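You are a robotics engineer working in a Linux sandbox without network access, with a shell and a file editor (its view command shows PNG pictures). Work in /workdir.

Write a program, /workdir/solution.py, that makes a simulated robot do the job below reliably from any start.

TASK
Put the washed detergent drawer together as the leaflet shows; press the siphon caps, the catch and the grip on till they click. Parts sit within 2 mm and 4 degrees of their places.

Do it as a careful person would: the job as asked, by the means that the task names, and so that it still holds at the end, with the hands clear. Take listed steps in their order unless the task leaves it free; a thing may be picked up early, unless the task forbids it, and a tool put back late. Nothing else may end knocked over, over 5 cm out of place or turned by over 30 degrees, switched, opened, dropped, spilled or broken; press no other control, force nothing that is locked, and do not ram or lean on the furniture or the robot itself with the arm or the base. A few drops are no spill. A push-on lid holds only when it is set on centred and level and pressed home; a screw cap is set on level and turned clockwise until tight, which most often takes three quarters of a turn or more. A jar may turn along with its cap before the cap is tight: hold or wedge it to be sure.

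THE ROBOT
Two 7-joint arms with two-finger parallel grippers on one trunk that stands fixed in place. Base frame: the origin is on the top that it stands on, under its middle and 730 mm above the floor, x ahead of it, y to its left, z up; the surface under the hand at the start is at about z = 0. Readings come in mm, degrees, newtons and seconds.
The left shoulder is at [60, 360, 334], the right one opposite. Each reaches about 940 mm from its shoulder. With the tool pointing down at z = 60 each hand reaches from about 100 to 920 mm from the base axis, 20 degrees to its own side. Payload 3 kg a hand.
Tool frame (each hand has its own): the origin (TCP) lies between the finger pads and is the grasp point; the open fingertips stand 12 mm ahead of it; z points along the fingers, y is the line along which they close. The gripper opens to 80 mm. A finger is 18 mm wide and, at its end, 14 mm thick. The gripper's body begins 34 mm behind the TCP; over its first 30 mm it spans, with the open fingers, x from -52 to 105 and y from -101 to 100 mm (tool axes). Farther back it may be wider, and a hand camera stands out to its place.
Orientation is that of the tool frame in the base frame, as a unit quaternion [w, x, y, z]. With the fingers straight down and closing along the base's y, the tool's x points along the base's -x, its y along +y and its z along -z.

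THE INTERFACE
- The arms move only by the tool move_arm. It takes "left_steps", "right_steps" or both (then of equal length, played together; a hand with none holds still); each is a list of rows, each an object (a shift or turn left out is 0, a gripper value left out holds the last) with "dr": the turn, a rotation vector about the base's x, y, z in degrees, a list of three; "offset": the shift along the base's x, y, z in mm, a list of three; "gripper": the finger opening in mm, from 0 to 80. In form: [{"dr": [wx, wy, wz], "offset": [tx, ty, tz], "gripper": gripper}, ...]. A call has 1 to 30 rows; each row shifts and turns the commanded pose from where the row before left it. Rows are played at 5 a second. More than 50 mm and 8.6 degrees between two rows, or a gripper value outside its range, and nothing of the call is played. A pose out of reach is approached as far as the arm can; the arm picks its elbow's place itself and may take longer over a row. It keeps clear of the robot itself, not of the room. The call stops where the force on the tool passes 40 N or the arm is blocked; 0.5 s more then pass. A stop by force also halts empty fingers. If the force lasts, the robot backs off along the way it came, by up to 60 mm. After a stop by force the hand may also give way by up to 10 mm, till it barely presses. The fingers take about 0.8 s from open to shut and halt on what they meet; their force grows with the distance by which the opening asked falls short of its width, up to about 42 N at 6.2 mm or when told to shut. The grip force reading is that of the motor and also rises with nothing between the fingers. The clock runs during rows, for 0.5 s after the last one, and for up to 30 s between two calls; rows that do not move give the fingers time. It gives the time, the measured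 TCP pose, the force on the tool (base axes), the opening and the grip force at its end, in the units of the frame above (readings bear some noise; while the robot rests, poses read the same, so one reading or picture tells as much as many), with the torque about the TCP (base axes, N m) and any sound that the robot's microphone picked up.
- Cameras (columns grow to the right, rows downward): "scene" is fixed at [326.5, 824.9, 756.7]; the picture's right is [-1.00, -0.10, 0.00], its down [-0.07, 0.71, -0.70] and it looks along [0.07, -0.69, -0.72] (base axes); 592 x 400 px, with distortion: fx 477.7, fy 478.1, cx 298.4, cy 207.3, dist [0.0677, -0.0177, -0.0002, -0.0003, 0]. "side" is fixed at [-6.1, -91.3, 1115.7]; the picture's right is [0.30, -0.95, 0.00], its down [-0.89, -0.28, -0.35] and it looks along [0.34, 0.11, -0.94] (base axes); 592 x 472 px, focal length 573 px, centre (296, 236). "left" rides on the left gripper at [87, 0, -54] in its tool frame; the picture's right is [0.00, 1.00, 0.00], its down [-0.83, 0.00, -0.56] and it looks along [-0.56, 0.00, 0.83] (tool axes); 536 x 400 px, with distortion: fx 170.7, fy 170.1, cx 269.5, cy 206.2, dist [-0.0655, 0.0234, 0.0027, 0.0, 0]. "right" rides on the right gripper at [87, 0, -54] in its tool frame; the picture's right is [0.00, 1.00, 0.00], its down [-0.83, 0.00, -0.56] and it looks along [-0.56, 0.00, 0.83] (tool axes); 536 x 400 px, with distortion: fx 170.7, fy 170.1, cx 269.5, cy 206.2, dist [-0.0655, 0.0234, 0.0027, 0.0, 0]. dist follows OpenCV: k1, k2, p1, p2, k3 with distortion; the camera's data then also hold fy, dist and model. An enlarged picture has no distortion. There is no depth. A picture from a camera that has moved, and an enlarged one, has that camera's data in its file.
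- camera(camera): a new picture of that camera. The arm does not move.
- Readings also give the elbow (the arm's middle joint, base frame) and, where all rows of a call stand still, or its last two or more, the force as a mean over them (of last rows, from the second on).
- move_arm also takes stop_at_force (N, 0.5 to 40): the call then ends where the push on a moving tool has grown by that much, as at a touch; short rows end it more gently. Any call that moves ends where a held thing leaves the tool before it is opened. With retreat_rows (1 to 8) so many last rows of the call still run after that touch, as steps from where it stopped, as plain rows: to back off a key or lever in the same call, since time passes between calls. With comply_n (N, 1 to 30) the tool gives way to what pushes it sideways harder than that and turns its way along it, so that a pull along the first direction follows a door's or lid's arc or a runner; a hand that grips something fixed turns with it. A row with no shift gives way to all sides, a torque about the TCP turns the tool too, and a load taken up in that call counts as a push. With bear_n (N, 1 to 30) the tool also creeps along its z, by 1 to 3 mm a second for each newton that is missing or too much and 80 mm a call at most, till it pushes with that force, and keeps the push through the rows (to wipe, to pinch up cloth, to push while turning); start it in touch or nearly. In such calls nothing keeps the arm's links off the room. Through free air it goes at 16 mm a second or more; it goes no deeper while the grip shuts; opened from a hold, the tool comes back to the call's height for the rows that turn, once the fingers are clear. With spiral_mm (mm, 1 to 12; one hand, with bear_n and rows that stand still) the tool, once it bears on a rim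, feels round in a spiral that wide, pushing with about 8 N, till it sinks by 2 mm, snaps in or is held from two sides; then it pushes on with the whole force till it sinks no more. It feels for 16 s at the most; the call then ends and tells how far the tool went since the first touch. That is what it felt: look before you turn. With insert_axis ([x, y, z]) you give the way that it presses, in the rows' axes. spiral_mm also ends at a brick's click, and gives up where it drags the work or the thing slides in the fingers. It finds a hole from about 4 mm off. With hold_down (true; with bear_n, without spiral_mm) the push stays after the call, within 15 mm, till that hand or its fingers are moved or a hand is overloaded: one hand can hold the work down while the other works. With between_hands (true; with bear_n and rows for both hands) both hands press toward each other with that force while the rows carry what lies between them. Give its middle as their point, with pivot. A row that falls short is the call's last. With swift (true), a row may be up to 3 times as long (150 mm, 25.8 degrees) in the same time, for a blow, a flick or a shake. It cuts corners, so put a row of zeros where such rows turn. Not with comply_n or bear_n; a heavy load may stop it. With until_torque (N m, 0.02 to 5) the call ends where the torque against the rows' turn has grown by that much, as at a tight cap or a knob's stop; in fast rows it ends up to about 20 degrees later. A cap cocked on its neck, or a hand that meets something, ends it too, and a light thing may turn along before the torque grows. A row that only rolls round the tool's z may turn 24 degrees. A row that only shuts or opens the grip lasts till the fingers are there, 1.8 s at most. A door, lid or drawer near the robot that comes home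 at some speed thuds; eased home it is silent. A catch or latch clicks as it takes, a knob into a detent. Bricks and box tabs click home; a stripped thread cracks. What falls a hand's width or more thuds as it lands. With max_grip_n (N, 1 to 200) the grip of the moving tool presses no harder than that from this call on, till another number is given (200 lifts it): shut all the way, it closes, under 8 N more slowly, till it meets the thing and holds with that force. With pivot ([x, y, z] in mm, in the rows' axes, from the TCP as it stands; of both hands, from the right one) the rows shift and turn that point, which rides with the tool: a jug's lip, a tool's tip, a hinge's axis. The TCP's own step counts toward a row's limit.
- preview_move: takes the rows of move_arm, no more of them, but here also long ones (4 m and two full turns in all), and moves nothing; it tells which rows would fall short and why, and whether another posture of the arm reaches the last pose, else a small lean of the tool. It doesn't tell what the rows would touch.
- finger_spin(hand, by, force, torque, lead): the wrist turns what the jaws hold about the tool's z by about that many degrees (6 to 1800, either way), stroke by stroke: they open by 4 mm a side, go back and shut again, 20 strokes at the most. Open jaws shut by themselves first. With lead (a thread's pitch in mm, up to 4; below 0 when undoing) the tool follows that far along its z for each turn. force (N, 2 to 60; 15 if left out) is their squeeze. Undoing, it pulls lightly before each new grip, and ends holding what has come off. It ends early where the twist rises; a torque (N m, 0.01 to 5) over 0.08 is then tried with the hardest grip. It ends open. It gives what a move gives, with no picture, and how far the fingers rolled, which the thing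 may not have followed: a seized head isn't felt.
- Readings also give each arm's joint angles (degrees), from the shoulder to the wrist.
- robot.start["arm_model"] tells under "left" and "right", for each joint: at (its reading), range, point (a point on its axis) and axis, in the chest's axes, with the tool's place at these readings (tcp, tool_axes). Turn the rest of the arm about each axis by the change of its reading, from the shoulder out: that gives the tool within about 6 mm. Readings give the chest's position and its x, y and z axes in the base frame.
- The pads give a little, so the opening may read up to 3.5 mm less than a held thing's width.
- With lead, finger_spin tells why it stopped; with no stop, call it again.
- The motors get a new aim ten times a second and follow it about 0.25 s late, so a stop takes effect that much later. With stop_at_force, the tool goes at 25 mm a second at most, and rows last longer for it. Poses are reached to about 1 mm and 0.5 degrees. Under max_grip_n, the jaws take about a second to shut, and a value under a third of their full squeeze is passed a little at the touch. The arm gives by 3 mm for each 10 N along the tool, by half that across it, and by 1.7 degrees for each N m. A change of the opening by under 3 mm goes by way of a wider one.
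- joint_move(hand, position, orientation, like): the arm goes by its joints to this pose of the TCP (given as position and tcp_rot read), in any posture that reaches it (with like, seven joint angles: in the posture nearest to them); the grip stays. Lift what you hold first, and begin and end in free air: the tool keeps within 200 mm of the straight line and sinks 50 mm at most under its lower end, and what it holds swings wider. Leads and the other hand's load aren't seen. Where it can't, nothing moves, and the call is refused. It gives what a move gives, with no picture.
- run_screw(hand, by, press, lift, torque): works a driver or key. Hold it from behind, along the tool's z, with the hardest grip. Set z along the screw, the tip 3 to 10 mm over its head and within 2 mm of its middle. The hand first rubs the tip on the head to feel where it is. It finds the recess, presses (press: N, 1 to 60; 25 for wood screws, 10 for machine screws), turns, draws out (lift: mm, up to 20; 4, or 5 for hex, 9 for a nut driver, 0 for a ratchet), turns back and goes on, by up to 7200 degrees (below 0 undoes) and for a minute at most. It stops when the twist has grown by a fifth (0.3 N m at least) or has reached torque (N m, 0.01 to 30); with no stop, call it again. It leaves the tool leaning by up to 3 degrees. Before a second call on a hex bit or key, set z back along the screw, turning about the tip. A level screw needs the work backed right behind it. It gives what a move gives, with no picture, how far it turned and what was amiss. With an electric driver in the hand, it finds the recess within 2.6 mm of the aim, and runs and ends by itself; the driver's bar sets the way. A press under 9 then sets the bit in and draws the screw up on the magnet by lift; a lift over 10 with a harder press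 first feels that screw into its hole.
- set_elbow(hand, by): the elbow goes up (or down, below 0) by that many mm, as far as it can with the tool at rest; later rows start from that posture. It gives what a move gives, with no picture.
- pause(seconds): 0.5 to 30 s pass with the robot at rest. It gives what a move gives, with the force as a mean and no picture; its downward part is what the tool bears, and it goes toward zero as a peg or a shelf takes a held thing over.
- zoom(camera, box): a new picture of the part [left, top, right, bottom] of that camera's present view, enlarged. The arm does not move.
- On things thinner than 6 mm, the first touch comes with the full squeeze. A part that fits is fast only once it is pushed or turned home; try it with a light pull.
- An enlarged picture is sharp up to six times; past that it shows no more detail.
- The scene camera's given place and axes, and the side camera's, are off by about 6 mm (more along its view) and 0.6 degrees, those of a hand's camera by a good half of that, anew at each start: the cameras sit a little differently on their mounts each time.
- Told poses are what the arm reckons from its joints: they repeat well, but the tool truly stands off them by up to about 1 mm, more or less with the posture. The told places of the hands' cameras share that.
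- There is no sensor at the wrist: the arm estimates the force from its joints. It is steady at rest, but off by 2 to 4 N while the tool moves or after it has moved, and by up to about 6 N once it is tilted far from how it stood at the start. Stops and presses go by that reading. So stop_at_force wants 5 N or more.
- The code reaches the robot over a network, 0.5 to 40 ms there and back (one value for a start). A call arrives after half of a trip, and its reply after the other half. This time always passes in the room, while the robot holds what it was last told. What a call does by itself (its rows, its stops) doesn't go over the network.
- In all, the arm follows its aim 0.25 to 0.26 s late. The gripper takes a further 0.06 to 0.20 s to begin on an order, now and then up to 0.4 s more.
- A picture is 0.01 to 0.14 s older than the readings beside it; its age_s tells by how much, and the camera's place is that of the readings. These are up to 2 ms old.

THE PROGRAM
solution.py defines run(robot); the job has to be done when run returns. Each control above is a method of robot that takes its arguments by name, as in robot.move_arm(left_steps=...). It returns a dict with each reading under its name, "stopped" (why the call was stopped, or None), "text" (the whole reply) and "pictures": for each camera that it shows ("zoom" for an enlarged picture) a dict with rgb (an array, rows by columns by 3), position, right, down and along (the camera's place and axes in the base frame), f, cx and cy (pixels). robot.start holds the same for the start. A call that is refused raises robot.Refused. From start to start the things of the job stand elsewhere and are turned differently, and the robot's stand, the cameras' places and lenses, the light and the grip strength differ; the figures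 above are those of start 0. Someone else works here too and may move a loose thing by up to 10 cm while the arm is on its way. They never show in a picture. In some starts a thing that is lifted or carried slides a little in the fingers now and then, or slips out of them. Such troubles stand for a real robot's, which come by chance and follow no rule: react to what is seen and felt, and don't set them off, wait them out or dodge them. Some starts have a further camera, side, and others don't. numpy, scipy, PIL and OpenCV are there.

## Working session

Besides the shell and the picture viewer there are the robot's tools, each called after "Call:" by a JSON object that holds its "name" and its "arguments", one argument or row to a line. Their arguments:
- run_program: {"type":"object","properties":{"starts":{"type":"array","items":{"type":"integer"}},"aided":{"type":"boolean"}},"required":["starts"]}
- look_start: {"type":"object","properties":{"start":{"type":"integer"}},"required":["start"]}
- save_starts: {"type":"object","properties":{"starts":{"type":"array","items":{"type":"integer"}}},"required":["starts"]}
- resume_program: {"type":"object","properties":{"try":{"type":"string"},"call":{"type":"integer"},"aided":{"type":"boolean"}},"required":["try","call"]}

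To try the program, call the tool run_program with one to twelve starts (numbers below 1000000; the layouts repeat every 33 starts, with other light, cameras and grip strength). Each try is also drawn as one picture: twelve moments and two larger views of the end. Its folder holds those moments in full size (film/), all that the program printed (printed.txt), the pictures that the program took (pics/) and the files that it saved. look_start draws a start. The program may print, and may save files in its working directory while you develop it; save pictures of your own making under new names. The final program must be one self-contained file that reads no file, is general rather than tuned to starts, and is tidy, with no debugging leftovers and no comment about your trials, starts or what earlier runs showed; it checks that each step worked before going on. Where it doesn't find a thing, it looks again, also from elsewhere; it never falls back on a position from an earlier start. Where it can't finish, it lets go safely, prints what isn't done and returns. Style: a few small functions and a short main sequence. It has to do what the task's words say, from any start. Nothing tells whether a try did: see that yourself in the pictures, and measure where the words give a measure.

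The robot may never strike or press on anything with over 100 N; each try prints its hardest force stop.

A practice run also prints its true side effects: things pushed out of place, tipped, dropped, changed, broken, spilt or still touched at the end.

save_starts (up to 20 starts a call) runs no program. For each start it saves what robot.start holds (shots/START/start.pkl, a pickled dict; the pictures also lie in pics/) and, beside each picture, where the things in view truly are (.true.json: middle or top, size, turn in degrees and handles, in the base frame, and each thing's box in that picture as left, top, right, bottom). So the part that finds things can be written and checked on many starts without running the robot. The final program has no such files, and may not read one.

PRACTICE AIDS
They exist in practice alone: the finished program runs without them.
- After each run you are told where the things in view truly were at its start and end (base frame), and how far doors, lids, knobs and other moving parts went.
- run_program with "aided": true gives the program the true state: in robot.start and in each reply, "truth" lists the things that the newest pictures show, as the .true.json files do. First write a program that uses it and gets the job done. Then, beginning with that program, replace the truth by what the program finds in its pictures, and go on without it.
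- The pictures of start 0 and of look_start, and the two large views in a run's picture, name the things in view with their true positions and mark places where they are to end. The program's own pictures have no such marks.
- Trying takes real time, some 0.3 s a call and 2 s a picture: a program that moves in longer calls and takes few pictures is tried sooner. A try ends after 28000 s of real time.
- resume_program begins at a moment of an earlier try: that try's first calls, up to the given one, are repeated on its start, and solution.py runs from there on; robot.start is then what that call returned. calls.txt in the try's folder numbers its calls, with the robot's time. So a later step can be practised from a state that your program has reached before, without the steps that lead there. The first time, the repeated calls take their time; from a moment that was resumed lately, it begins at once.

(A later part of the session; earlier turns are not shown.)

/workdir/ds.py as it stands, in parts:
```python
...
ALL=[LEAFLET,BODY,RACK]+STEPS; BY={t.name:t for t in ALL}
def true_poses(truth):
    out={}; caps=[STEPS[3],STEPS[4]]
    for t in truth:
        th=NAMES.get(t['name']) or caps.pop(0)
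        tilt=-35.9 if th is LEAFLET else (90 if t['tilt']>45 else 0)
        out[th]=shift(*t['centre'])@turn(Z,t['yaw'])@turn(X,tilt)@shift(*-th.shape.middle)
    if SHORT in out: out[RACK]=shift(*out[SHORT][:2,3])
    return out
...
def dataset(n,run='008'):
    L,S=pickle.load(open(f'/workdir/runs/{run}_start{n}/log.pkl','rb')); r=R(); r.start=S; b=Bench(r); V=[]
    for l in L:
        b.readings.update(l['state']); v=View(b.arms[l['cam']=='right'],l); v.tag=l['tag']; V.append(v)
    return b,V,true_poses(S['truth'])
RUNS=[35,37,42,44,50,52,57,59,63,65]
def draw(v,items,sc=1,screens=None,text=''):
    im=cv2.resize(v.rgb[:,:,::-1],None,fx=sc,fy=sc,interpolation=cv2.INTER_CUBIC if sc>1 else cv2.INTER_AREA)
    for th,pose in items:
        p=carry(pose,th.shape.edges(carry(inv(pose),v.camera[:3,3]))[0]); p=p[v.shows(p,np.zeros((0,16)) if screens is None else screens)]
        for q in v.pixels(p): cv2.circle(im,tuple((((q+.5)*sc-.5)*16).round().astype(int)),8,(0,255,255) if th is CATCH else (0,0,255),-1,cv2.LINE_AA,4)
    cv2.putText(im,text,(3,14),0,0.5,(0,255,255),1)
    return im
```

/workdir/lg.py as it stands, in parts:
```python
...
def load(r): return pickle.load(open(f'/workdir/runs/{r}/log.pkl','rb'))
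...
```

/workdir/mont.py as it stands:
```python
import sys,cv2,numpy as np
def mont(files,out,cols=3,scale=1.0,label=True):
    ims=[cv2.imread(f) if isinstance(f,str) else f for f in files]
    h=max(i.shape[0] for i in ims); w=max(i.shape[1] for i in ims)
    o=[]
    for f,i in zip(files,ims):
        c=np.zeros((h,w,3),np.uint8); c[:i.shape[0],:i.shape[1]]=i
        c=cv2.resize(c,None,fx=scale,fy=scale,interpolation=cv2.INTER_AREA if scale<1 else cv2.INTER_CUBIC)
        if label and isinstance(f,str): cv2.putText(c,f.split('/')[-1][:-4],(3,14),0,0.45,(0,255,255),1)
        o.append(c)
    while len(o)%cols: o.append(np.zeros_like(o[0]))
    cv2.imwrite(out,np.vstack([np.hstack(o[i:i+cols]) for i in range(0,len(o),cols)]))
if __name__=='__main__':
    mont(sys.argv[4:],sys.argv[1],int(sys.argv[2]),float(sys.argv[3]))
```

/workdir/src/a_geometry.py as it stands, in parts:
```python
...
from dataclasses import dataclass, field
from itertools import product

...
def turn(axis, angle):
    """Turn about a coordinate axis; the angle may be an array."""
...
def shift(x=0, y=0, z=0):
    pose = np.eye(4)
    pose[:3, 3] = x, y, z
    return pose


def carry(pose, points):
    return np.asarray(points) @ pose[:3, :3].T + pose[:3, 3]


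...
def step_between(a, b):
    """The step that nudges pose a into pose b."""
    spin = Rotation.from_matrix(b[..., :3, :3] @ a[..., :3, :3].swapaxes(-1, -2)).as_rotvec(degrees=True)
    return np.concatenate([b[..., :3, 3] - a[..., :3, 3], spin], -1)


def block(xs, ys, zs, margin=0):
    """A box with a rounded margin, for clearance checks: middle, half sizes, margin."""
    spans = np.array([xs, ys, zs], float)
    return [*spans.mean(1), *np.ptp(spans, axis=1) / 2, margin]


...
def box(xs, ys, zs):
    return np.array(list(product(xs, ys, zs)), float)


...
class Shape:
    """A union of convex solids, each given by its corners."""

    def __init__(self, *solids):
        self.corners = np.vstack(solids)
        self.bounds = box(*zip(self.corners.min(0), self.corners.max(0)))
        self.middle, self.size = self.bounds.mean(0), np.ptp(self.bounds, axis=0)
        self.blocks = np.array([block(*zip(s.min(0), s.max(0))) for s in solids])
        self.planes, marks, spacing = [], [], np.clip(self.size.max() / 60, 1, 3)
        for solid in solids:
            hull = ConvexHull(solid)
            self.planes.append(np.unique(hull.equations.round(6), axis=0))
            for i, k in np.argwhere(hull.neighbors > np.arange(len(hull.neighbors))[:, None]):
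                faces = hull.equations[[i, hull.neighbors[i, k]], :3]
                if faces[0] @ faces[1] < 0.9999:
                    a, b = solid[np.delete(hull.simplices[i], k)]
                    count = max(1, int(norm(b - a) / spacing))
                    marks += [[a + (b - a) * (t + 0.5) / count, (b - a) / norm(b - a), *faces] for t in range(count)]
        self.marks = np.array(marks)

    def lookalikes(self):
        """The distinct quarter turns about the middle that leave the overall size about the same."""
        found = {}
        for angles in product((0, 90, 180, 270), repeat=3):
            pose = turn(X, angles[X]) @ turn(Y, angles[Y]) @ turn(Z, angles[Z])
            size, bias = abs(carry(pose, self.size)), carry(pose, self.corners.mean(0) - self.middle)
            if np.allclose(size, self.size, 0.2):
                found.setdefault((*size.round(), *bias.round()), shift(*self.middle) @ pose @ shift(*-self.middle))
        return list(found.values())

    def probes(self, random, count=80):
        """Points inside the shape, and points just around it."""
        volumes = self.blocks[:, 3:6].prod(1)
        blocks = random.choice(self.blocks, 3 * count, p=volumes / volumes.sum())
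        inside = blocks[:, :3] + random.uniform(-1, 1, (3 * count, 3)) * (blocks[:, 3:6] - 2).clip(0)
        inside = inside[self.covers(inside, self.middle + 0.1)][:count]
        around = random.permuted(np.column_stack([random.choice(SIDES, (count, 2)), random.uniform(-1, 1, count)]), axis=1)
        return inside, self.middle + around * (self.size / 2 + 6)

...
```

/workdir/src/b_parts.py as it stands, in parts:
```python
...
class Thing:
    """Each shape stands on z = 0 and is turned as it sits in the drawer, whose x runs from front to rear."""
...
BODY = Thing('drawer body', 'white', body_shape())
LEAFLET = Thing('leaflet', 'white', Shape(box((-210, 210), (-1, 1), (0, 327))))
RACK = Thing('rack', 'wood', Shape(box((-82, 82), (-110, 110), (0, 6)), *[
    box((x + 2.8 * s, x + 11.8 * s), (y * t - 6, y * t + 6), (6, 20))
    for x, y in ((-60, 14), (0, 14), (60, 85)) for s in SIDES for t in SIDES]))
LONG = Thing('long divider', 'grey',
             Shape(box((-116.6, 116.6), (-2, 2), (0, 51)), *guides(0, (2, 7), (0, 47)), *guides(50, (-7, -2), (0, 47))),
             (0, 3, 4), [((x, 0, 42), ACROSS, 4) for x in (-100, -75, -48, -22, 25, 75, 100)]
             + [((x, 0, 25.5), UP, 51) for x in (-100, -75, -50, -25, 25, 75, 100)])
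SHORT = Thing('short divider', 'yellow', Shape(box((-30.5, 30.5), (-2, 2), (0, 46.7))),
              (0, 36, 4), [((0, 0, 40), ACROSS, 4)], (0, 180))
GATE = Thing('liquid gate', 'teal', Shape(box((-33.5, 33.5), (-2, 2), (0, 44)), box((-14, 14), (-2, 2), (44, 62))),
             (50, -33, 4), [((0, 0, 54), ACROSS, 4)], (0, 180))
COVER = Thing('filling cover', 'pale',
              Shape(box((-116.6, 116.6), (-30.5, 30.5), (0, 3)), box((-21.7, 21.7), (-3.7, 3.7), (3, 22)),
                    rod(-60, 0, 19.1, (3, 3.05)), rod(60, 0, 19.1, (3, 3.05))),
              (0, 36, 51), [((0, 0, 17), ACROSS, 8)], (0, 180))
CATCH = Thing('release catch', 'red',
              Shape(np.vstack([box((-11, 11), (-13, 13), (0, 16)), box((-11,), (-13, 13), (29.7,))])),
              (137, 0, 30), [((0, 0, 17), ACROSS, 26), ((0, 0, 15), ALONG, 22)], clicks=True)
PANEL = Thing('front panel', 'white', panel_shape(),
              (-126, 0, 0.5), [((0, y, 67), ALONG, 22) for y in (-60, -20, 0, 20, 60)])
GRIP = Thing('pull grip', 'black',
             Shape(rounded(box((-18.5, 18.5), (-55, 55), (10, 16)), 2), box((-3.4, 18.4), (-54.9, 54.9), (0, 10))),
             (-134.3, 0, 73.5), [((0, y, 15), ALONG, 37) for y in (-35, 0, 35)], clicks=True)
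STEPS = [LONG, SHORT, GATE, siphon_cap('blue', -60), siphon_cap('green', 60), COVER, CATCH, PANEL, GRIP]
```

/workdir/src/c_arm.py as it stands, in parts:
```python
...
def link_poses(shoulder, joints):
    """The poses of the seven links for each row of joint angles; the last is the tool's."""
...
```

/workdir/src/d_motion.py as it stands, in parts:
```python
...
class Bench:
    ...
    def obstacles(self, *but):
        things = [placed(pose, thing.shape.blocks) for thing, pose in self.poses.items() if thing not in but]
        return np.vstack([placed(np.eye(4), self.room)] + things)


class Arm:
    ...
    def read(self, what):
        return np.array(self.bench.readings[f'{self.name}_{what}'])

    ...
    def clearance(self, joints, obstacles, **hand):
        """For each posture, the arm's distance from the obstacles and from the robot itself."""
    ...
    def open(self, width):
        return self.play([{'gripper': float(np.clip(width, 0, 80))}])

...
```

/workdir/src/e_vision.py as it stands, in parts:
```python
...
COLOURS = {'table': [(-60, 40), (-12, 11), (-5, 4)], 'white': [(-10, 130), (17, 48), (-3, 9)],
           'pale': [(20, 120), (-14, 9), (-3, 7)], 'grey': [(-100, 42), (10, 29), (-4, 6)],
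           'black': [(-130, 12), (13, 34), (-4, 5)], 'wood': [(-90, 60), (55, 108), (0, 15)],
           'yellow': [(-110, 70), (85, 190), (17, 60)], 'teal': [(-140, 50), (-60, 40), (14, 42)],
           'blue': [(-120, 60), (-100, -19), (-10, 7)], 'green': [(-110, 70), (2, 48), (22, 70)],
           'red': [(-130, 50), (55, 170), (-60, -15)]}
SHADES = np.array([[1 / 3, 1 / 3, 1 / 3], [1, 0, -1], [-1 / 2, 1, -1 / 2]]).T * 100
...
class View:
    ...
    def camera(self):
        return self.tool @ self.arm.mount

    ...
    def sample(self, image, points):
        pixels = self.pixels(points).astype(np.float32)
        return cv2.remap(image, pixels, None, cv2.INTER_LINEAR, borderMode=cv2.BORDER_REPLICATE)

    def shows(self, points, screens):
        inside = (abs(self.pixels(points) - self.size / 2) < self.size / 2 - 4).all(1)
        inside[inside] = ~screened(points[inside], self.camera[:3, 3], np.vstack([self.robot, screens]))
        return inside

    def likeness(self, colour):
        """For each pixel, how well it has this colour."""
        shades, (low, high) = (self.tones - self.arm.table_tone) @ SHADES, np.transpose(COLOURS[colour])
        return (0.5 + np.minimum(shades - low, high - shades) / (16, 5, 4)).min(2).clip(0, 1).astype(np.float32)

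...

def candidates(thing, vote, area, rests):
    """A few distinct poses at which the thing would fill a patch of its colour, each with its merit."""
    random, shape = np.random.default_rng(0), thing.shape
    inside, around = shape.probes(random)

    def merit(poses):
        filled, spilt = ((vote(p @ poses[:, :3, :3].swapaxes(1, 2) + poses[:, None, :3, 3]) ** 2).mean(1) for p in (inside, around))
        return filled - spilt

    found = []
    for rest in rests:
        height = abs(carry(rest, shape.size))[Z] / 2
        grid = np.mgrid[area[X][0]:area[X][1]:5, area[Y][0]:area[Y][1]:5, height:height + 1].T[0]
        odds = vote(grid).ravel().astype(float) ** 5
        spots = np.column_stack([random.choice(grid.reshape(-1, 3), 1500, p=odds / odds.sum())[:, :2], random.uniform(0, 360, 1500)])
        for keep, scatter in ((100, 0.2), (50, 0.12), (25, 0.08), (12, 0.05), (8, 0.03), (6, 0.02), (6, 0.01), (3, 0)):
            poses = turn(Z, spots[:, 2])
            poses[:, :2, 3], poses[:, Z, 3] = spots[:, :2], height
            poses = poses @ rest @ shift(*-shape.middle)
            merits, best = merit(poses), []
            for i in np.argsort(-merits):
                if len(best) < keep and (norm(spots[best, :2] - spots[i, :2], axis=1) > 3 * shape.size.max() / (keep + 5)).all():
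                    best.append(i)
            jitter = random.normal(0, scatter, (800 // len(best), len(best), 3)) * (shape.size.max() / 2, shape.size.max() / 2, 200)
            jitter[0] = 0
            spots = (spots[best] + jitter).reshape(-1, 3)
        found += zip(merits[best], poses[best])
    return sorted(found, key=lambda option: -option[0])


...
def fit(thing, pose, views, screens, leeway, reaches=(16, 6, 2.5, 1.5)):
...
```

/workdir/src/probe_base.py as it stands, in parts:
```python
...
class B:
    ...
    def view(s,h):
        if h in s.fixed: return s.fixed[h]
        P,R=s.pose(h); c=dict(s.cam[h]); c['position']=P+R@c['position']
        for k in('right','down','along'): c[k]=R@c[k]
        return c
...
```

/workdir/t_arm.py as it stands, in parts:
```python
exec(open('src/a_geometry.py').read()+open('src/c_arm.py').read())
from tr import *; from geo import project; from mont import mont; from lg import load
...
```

View /workdir/pics/m.png

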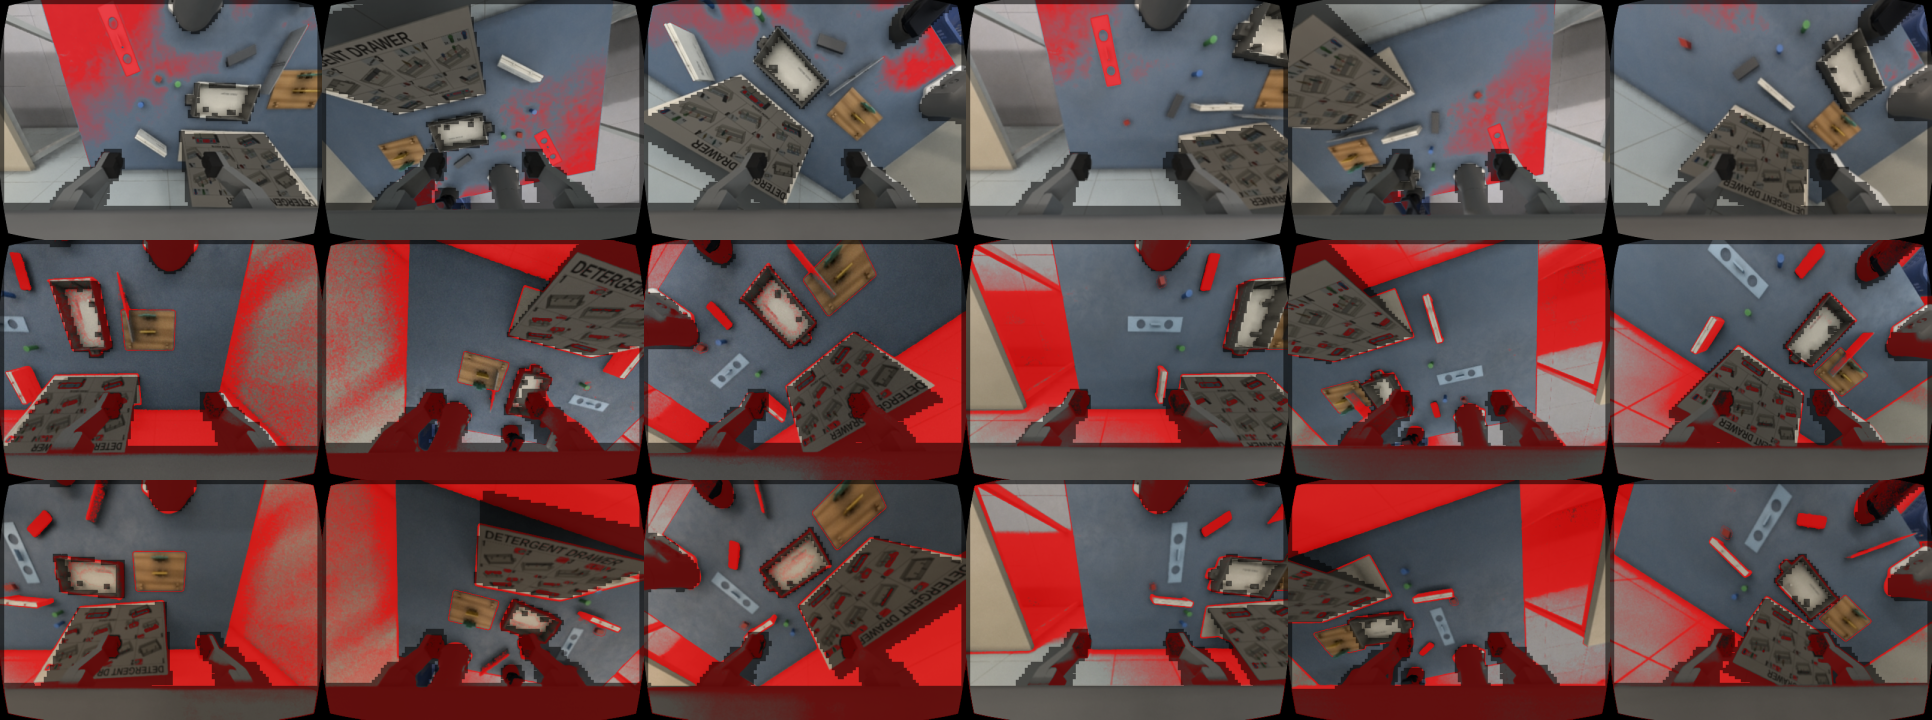

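```bash
cd /workdir && python3 - <<'EOF'
p='src/e_vision.py'; s=open(p).read()
a=s.index("    def likeness"); b=s.index("def candidates")
s=s[:a]+'''    @cached_property
    def shades(self):
        """Lightness, red over blue and green of each pixel, against the blue table around it."""
        shades = (self.tones @ SHADES).astype(np.float32)
        table = (abs(shades[..., 1:2] - np.percentile(shades[..., 1], 10) - 2) < 10) + np.float32(1e-4)
        return shades - cv2.GaussianBlur(shades * table, (0, 0), 45) / cv2.GaussianBlur(table, (0, 0), 45)[..., None]

    def likeness(self, colour):
        low, high = np.transpose(COLOURS[colour])
        return (0.5 + np.minimum(self.shades - low, high - self.shades) / (16, 5, 4)).min(2).clip(0, 1)

    def clear_part(self, screens, area):
        """For each pixel, whether it looks down into the area, past the robot and the screens."""
        columns, rows = self.size // 5
        pixels = box(np.linspace(0, self.size[0], columns), np.linspace(0, self.size[1], rows), (1,))
        rays, eye = pixels @ (self.camera[:3, :3] @ inv(self.lens)).T, self.camera[:3, 3]
        points = eye + rays * (22 - eye[Z]) / rays[:, Z:].clip(None, -0.1)
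        clear = self.shows(points, screens) & ((area[0] < points[:, :2]) & (points[:, :2] < area[1])).all(1)
        return cv2.resize(clear.reshape(columns, rows).T.astype(np.float32), self.size) > 0.99


def grid(area, height, spacing=5):
    return np.mgrid[area[0][X]:area[1][X]:spacing, area[0][Y]:area[1][Y]:spacing, height:height + 1].T[0].astype(float)


def colour_vote(colour, views, screens, area):
    """A function that tells for points what share of the views shows this colour there."""
    clear = [view.clear_part(screens, area) for view in views]
    maps = [np.dstack([view.likeness(colour) * part, part]).astype(np.float32) for view, part in zip(views, clear)]

    def vote(points):
        total = sum(view.sample(image, points) for view, image in zip(views, maps))
        return (total[..., 0] + 0.1) / (total[..., 1] + 0.5)
    return vote


'''+s[b:]
s=s.replace('''        grid = np.mgrid[area[X][0]:area[X][1]:5, area[Y][0]:area[Y][1]:5, height:height + 1].T[0]
        odds = vote(grid).ravel().astype(float) ** 5
        spots = np.column_stack([random.choice(grid.reshape(-1, 3), 1500, p=odds / odds.sum())[:, :2], random.uniform(0, 360, 1500)])''','''        places = grid(area, height)
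        odds = vote(places).ravel().astype(float) ** 5
        spots = np.column_stack([random.choice(places.reshape(-1, 3), 3000, p=odds / odds.sum())[:, :2], random.uniform(0, 360, 3000)])''')
s=s.replace("'pale': [(20, 120)","'pale': [(22, 120)")
open(p,'w').write(s)
p='src/a_geometry.py'; s=open(p).read()
s=s.replace("from itertools","from functools import cached_property\nfrom itertools"); open(p,'w').write(s)
EOF
cat > t_leaf.py <<'EOF'
from ds import *
M=pickle.load(open('mounts.pkl','rb')); R=[]; ims=[]
for n in RUNS[:8]:
    b,V,T=dataset(n); vs=[v for v in V if v.tag=='survey']; b.poses=dict(T)
    for a,m in zip(b.arms,M[n]): a.mount=m
    p,q=fit(LEAFLET,T[LEAFLET],vs,b.obstacles(LEAFLET)[1:],[8,8,1,2,2,4],(16,16)); print(n,step_between(np.eye(4),inv(T[LEAFLET])@p))
    th=Thing('l','white',Shape(box((-210, 210), (-1, 1), (0, 327)),carry(turn(X,35.9),box((-210,210),(2,160),(0,2)))))
    if n in (42,44,57,35): ims+=[draw(v,[(th,p)]) for v in (vs[1],vs[4])]
mont(ims,'pics/m.png',4,0.9)
EOF
python3 t_leaf.py
```

```text
35 [ 0.7  -0.33  0.83  6.17  0.13 -0.56]
37 [-0.94 -3.29  0.63  5.71  0.36 -0.15]
42 [-1.02 -1.63  1.25  6.07 -0.1   0.6 ]
44 [ 1.07 -1.47 -0.23  6.14 -0.03  0.08]
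50 [ 1.19 -3.02 -0.28  5.91 -0.06 -0.25]
52 [-0.1  -3.44  0.21  6.09 -0.02 -0.18]
57 [-1.36 -2.31 -0.41  6.02  0.26 -0.27]
59 [0.44 0.2  1.32 7.03 0.19 0.97]
```

View /workdir/pics/m.png

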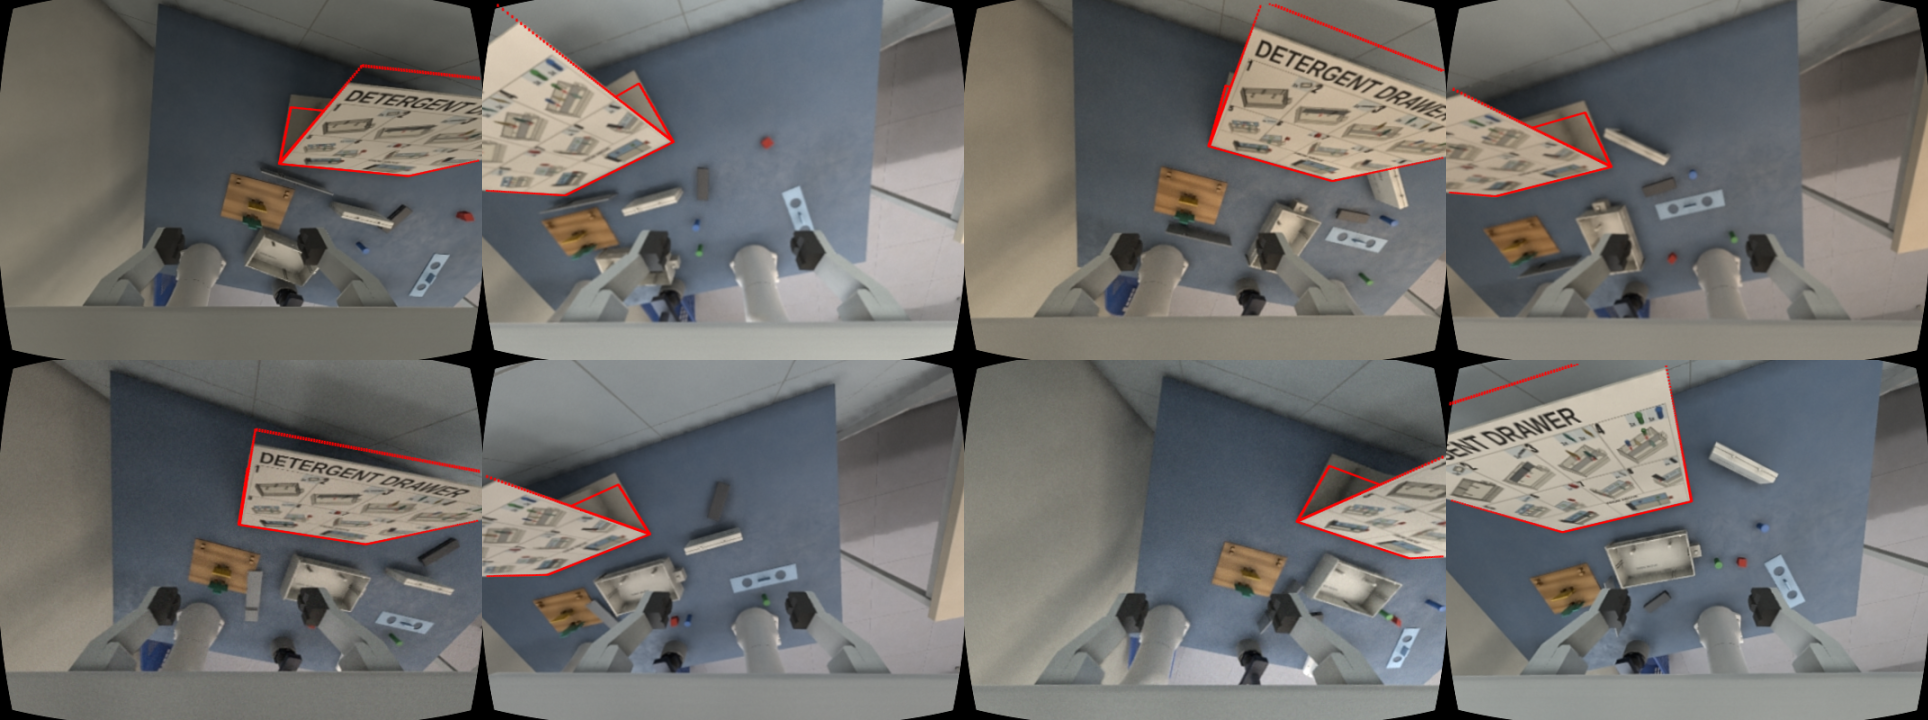

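```bash
cd /workdir && python3 - <<'EOF'
p='src/a_geometry.py'; s=open(p).read()
a=s.index("        volumes = self.blocks"); b=s.index("        around = random.permuted")
s=s[:a]+'''        volumes = np.array([ConvexHull(solid).volume for solid in self.solids])
        solids = [self.solids[i] for i in random.choice(len(volumes), count, p=volumes / volumes.sum())]
        inside = np.array([random.dirichlet([2 / len(solid)] * len(solid)) @ solid for solid in solids])
'''+s[b:]
s=s.replace("def __init__(self, *solids):\n        self.corners = np.vstack(solids)","def __init__(self, *solids, blocks=None):\n        self.solids, self.corners = solids, np.vstack(solids)")
s=s.replace("np.array([block(*zip(s.min(0), s.max(0))) for s in solids])","np.array(blocks or [block(*zip(s.min(0), s.max(0))) for s in solids])")
open(p,'w').write(s)
p='src/b_parts.py'; s=open(p).read()
s=s.replace("Shape(box((-210, 210), (-1, 1), (0, 327))))","""Shape(
    carry(turn(X, -30), box((-210, 210), (-1, 1), (0, 305))), box((-210, 210), (3, 192), (0, 2)),
    blocks=[block((-212, 212), (0.577 * z - 2, 192), (z, z + 22.5)) for z in np.arange(0, 265, 22.5)]))""")
open(p,'w').write(s)
s=open('ds.py').read(); s=s.replace("tilt=-35.9 if th is LEAFLET else (90 if t['tilt']>45 else 0)","tilt=90 if t['tilt']>45 else 0"); open('ds.py','w').write(s)
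EOF
cat > t_find.py <<'EOF'
from ds import *
PP=pickle.load(open('poses.pkl','rb')); M=pickle.load(open('mounts.pkl','rb'))
for n in map(int,sys.argv[1:]) if sys.argv[1:] else RUNS:
    b,V,T=dataset(n); vs=[v for v in V if v.tag=='survey']; t=time.time(); PP[n]['leaflet']=T[LEAFLET]
    area=np.array([(-300,-1100),(1000,1100)]); G=grid(area,0,10); tv=colour_vote('table',vs,b.obstacles()[1:],area)(G)>0.6
    xs=G[0,tv.sum(0)>35,0]; ys=G[tv.sum(1)>25,0,1]; area=np.array([(xs.min(),ys.min()),(xs.max(),ys.max())])
    line=f'{n} {(area-T[RACK][:2,3]).ravel().astype(int)}'
    for th in [LEAFLET,BODY,RACK,GATE,SHORT,CATCH,STEPS[4],STEPS[3],COVER,PANEL,GRIP,LONG]:
        sc=b.obstacles()[1:]; vote=colour_vote(th.colour,vs,sc,area)
        rests=[np.eye(4)]+[turn(X,90)]*(th is LONG)
        C=candidates(th,vote,area,rests); C=[c for c in C if c[0]>0.5*C[0][0]]
        lee=[6,6,3,3,3,4] if th is LONG else [10,10,2,.3,.3,4]
        F=[]
        for m,p in C:
            al=[p@f for f in th.shape.lookalikes() if (p@f)[2,2]>p[2,2]-.1]
            F.append((m,*max((fit(th,a,vs,sc,lee,(th.shape.size.max()/5,16)) for a in al),key=lambda f:f[1])))
        F.sort(key=lambda f:-f[0]*f[2]); p=F[0][1]; b.poses[th]=p; tp=PP[n][th.name]
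        d=lambda p:norm(carry(p,th.shape.middle)-carry(tp,th.shape.middle))
        w=[m*q for m,p,q in F if d(p)>20]; ang=norm(step_between(tp,p)[3:])
        if d(p)>5 or w and w[0]>.6*F[0][0]*F[0][2] or ang>5 and th in ALL[:3]: line+=f' | {th.name} a{ang:.0f} '+'c%.2f e%.2f d%.0f'%(F[0][0],F[0][2],d(p))+(' rival %.2f'%(w[0]/F[0][0]/F[0][2]) if w else '')
        if th is BODY:
            for a,m in zip(b.arms,M[n]): a.mount=m
    print(line,'%.0fs'%(time.time()-t))
EOF
python3 t_find.py 35 37 42 44 50 > /tmp/a.txt & python3 t_find.py 52 57 59 63 65 > /tmp/b.txt; wait; cat /tmp/a.txt /tmp/b.txt
```

```text
35 [ -408 -1015   432   365] | rack a180 c0.71 e0.36 d1 | liquid gate a0 c0.54 e0.36 d6 | short divider a7 c0.52 e0.42 d7 28s
37 [ -408 -1015   432   355] | leaflet a1 c0.55 e0.46 d5 rival 0.35 | drawer body a0 c0.63 e0.33 d6 rival 0.32 | rack a180 c0.68 e0.32 d1 rival 0.23 | liquid gate a3 c0.46 e0.36 d10 rival 0.45 | short divider a3 c0.52 e0.45 d7 30s
42 [ -408 -1015   432   365] | leaflet a0 c0.56 e0.35 d7 rival 0.22 | drawer body a1 c0.63 e0.28 d6 | rack a180 c0.69 e0.36 d0 rival 0.18 | liquid gate a1 c0.45 e0.31 d7 rival 0.41 | short divider a3 c0.59 e0.41 d8 | long divider a1 c0.56 e0.37 d6 rival 0.55 30s
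44 [ -418 -1015   432   365] | leaflet a1 c0.56 e0.38 d7 rival 0.26 | drawer body a0 c0.67 e0.26 d6 rival 0.33 | rack a180 c0.72 e0.31 d2 | liquid gate a1 c0.55 e0.38 d10 rival 0.34 | short divider a3 c0.61 e0.41 d6 32s
50 [ -408 -1015   422   365] | leaflet a0 c0.52 e0.49 d10 rival 0.21 | drawer body a0 c0.72 e0.29 d6 | rack a104 c0.55 e0.15 d18 rival 0.53 | liquid gate a1 c0.45 e0.33 d7 rival 0.31 | short divider a6 c0.52 e0.39 d6 | pull grip a0 c0.72 e0.39 d5 rival 0.32 | long divider a7 c0.36 e0.24 d79 rival 1.00 30s
52 [ -418 -1015   432   365] | leaflet a1 c0.57 e0.45 d8 | rack a180 c0.63 e0.34 d0 | short divider a5 c0.44 e0.41 d7 rival 0.46 30s
57 [ -418 -1015   432   965] | leaflet a1 c0.53 e0.59 d5 rival 0.49 | rack a180 c0.71 e0.38 d0 rival 0.21 | liquid gate a1 c0.56 e0.34 d7 rival 0.32 | short divider a2 c0.53 e0.41 d8 31s
59 [ -408 -1625   442   365] | rack a180 c0.65 e0.32 d1 rival 0.27 | liquid gate a5 c0.47 e0.38 d5 rival 0.35 | short divider a2 c0.44 e0.42 d9 rival 0.37 32s
63 [ -408 -1625   432   355] | leaflet a1 c0.51 e0.33 d29 rival 1.00 | drawer body a1 c0.67 e0.30 d7 rival 0.25 | rack a180 c0.66 e0.34 d1 | liquid gate a8 c0.46 e0.36 d7 rival 0.23 | short divider a6 c0.46 e0.41 d8 | long divider a4 c0.45 e0.35 d5 rival 0.82 34s
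65 [ -408 -1015   432   355] | leaflet a1 c0.60 e0.52 d7 rival 0.20 | rack a180 c0.69 e0.35 d0 rival 0.23 | liquid gate a3 c0.50 e0.30 d6 rival 0.28 | short divider a4 c0.64 e0.37 d7 | long divider a66 c0.30 e0.38 d242 rival 1.00 31s
```

```bash
cd /workdir && python3 - <<'EOF'
p='src/e_vision.py'; s=open(p).read()
a=s.index("        table = (abs(shades"); b=s.index("    def likeness")
s=s[:a]+'''        table = abs(shades[..., 1] - np.percentile(shades[..., 1], 10) - 2) < 10
        shades -= np.median(shades[table], 0)
        nearby = cv2.GaussianBlur(np.dstack([shades * table[..., None], table]), (0, 0), 45)
        return shades - nearby[..., :3] / (nearby[..., 3:] + 0.03)

'''+s[b:]
open(p,'w').write(s)
p='src/a_geometry.py'; s=open(p).read()
a=s.index("            size, bias ="); b=s.index("        return list(found.values())")
s=s[:a]+'''            if np.allclose(abs(carry(pose, self.size)), self.size, 0.4):
                corners = frozenset(map(tuple, carry(pose, self.corners - self.middle).round(3)))
                found.setdefault(corners, shift(*self.middle) @ pose @ shift(*-self.middle))
'''+s[b:]
open(p,'w').write(s)
EOF
cat > t_map.py <<'EOF'
from ds import *
PP=pickle.load(open('poses.pkl','rb')); M=pickle.load(open('mounts.pkl','rb')); ims=[]
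for n in RUNS:
    b,V,T=dataset(n); vs=[v for v in V if v.tag=='survey']; PP[n]['leaflet']=T[LEAFLET]
    for a,m in zip(b.arms,M[n]): a.mount=m
    b.poses={t:PP[n][t.name] for t in ALL if t is not LONG}; area=T[RACK][:2,3]+[(-408,-1015),(430,360)]
    vote=colour_vote('grey',vs,b.obstacles()[1:],area); i,o=LONG.shape.probes(np.random.default_rng(0)); p=PP[n][LONG.name]
    print(n,'%.2f %.2f'%tuple((vote(carry(p,x)[None])**2).mean() for x in (i,o)),'e %.2f'%fit(LONG,p,vs,b.obstacles()[1:],[3]*6,(16,))[1],[(round(float(v.sample(v.likeness('grey'),carry(p,i)[None]).mean()),1),round(float(v.sample(v.clear_part(b.obstacles()[1:],area)*1.,carry(p,i)[None]).mean()),1)) for v in vs])
    if n in (50,65,63): ims.append(cv2.applyColorMap((vote(grid(area,25,2.5))*255).astype(np.uint8),cv2.COLORMAP_INFERNO)[::-1])
mont(ims,'pics/m.png',3,1)
EOF
python3 t_map.py
```

```text
35 0.77 0.04 e 0.35 [(1.0, 1.0), (0.8, 1.0), (0.9, 1.0), (1.0, 0.9), (0.9, 1.0), (0.9, 1.0)]
37 0.82 0.09 e 0.49 [(1.0, 1.0), (1.0, 1.0), (0.9, 0.7), (0.0, 0.0), (0.9, 1.0), (1.0, 1.0)]
42 0.64 0.11 e 0.35 [(0.8, 1.0), (0.8, 1.0), (0.5, 0.5), (0.6, 0.0), (0.9, 0.9), (0.9, 1.0)]
44 0.75 0.09 e 0.50 [(0.9, 1.0), (1.0, 1.0), (1.0, 0.8), (0.3, 0.0), (0.9, 0.5), (1.0, 1.0)]
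50 0.38 0.03 e 0.37 [(0.5, 1.0), (0.4, 1.0), (0.6, 0.9), (0.0, 0.0), (0.7, 0.5), (0.7, 1.0)]
52 0.82 0.08 e 0.57 [(1.0, 1.0), (0.9, 1.0), (1.0, 1.0), (0.7, 0.5), (0.8, 0.7), (1.0, 1.0)]
57 0.47 0.05 e 0.41 [(0.6, 1.0), (0.7, 0.4), (0.4, 1.0), (1.0, 1.0), (1.0, 0.1), (0.9, 1.0)]
59 0.80 0.05 e 0.54 [(1.0, 1.0), (1.0, 1.0), (1.0, 0.8), (0.0, 0.0), (0.9, 1.0), (0.8, 0.9)]
63 0.60 0.16 e 0.36 [(0.9, 1.0), (0.8, 0.5), (0.0, 0.0), (0.0, 0.0), (0.8, 0.9), (0.9, 1.0)]
65 0.31 0.03 e 0.34 [(0.3, 0.6), (0.2, 0.9), (0.4, 0.4), (0.1, 0.1), (1.0, 0.0), (0.9, 1.0)]
```

View /workdir/pics/m.png

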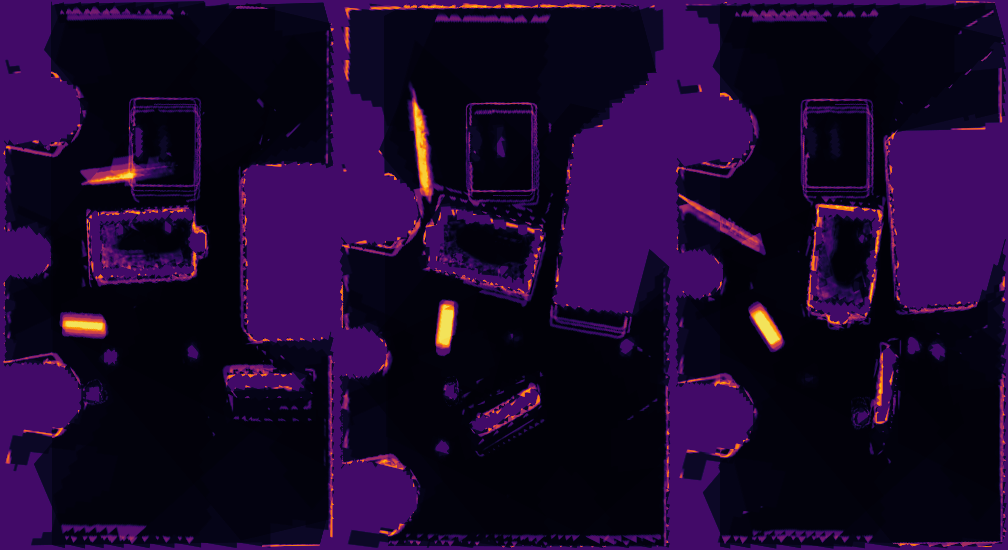

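```bash
cd /workdir && cat runs/008_start42/steps.txt | cut -c1-150 | head -20; python3 - <<'EOF'
from ds import *
b,V,T=dataset(42); a=b.arms[0]; print(a.limits.T)
for q in ([0,-30,0,120,0,90,0],[0,-40,0,105,0,115,0],[0,-45,0,115,0,110,0],[0,-35,0,90,0,125,0]):
    L=link_poses(a.shoulder,q); print(q,L[3][:3,3],L[5][:3,3],L[-1][:3,3],a.clearance(np.array([q]),b.obstacles()))
for t in ALL: print(t.name,len(t.shape.lookalikes()),len(t.shape.marks),len(t.shape.blocks))
EOF
grep -h -m3 -i -E "sound|micro|heard" runs/00[57]*/printed.txt | cut -c1-300 | head -5; head -c 900 runs/007_start9/calls.txt
```

```text
go t=107.6 read [350.5 -99.8 199.9] cam [350.7 -99.1 199.3] rot [-0.17  0.01  0.1 ] F [ 0.8  0.6 -1.5]
again t=107.6 read [350.5 -99.8 199.9] cam [350.6 -99.1 199.3] rot [-0.16  0.01  0.11] F [ 0.8  0.6 -1.5]
pause t=109.1 read [350.3 -99.7 199.9] cam [350.6 -99.1 199.4] rot [-0.12  0.02  0.17] F [ 0.3 -0.2 -1.8]
pause t=111.7 read [350.3 -99.7 199.9] cam [350.6 -99.1 199.4] rot [-0.12  0.02  0.17] F [ 0.4 -0.6 -1.2]
[0.3, 0, 0] t=112.4 read [350.3 -99.7 199.9] cam [350.6 -99.1 199.4] rot [-0.12  0.02  0.17] F [ 0.2 -1.  -1. ]
[0.3, 0, 0] t=113.2 read [350.3 -99.7 199.9] cam [350.6 -99.1 199.4] rot [-0.12  0.02  0.17] F [-0.3 -1.1 -1. ]
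[0.3, 0, 0] t=114.0 read [ 351.3 -100.   199.8] cam [351.6 -99.2 199.2] rot [-0.14  0.01  0.17] F [ 0.5  0.7 -0.4]
[-0.5, 0, 0] t=114.7 read [350.1 -99.8 199.8] cam [350.5 -99.1 199.4] rot [-0.12  0.02  0.17] F [-0.3  0.2 -1.3]
[0, 0.5, 0] t=115.5 read [350.1 -99.8 199.7] cam [350.5 -99.1 199.3] rot [-0.13  0.03  0.17] F [-0.5  0.4 -1.5]
[0, 0.5, 0] t=116.2 read [350.1 -98.9 199.6] cam [350.6 -98.1 198.9] rot [-0.13  0.04  0.18] F [-0.8  0.  -0.8]
[0, 0, 0] t=117.0 read [350.1 -98.9 199.7] cam [350.6 -98.2 198.9] rot [-0.12  0.03  0.17] F [-1.2 -0.4 -0.7]
[0, 0, -10] t=117.7 read [350.5 -98.6 190.2] cam [351.1 -97.7 189.5] rot [-0.14  0.02  0.17] F [-1.1 -1.2  0.3]
[0, 0, 0] t=118.5 read [350.4 -98.7 190.4] cam [351.  -97.8 189.6] rot [-0.14  0.02  0.16] F [-0.7 -0.3  0.2]
[0, 0, -20] t=119.2 read [350.3 -99.4 169.9] cam [350.7 -98.6 169.5] rot [-0.14  0.05  0.18] F [-0.7 -0.1 -0.9]
[0, 0, 0] t=120.0 read [350.3 -99.3 170.1] cam [350.7 -98.5 169.7] rot [-0.12  0.02  0.17] F [-0.1 -0.5 -0.8]
[0, 0, 30] t=120.8 read [349.9 -98.9 200.1] cam [350.1 -98.3 199.5] rot [-0.11  0.01  0.14] F [-0.5 -0.3 -2.1]
[0, 0, 0] t=121.5 read [350.  -98.8 199.9] cam [350.3 -98.2 199.4] rot [-0.12  0.03  0.17] F [-0.8  0.1 -1.5]
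yaw 0.2 t=122.3 read [350.  -98.8 199.9] cam [350.2 -98.2 199.4] rot [-0.12  0.02  0.17] F [-1.1  0.  -1.3]
yaw 0.2 t=123.0 read [350.  -98.8 200. ] cam [350.2 -98.2 199.4] rot [-0.12  0.02  0.17] F [-0.4  0.1 -1.9]
yaw -0.2 t=123.8 read [350.  -98.8 199.9] cam [350.2 -98.2 199.4] rot [-0.12  0.02  0.17] F [-0.6 -0.2 -2. ]
[[-164.  -99. -164.    6. -164.  -33. -119.]
 [ 164.   99.  164.  174.  164.  179.  209.]]
[0, -30, 0, 120, 0, 90, 0] [-26.55 360.   648.81] [357.45 360.   731.31] [445.45 360.   524.31] (array([30.]), array([30.]))
[0, -40, 0, 105, 0, 115, 0] [-79.92 360.   629.  ] [233.23 360.   866.06] [321.23 360.   659.06] (array([30.]), array([30.]))
[0, -45, 0, 115, 0, 110, 0] [-105.11  360.    615.68] [227.52 360.   824.54] [315.52 360.   617.54] (array([30.]), array([30.]))
[0, -35, 0, 90, 0, 125, 0] [-53.67 360.   640.07] [213.56 360.   927.91] [301.56 360.   720.91] (array([30.]), array([30.]))
leaflet 8 1784 12
drawer body 4 4428 26
rack 8 1044 13
long divider 4 660 5
short divider 2 432 1
liquid gate 4 584 2
blue siphon cap 2 1176 2
green siphon cap 2 1176 2
filling cover 2 624 4
release catch 24 288 1
front panel 4 1404 8
pull grip 4 2244 2
1 1.2 s move_arm
2 2.3 s move_arm
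3 5.4 s move_arm
4 8.3 s move_arm
5 8.3 s zoom
6 8.3 s zoom
7 8.3 s zoom
8 8.4 s zoom
9 8.4 s camera
10 11.5 s move_arm
11 11.5 s zoom
12 11.5 s zoom
13 11.6 s camera
14 14.7 s move_arm
15 14.7 s zoom
16 14.7 s zoom
17 14.8 s camera
18 16.9 s move_arm
19 16.9 s zoom
20 16.9 s zoom
21 16.9 s camera
22 22.1 s move_arm
23 26.5 s move_arm
24 26.5 s zoom
25 26.6 s zoom
26 26.6 s zoom
27 26.6 s zoom
28 26.6 s camera
29 29.8 s move_arm
30 29.8 s zoom
31 29.8 s zoom
32 29.8 s camera
33 33.0 s move_arm
34 33.0 s zoom
35 33.0 s zoom
36 33.0 s camera
37 35.1 s move_arm
38 35.1 s zoom
39 35.2 s zoom
40 35.2 s camera
41 40.4 s move_arm
42 44.1 s move_arm
43 47.8 s move_arm
44 47.8 s zoom
45 47.8 s zoom
46 51.0 s move_arm
47 51.0 s zoom
48 51.0 s zoom
49 51.0 s zoom
50 51.0 s zoom
```

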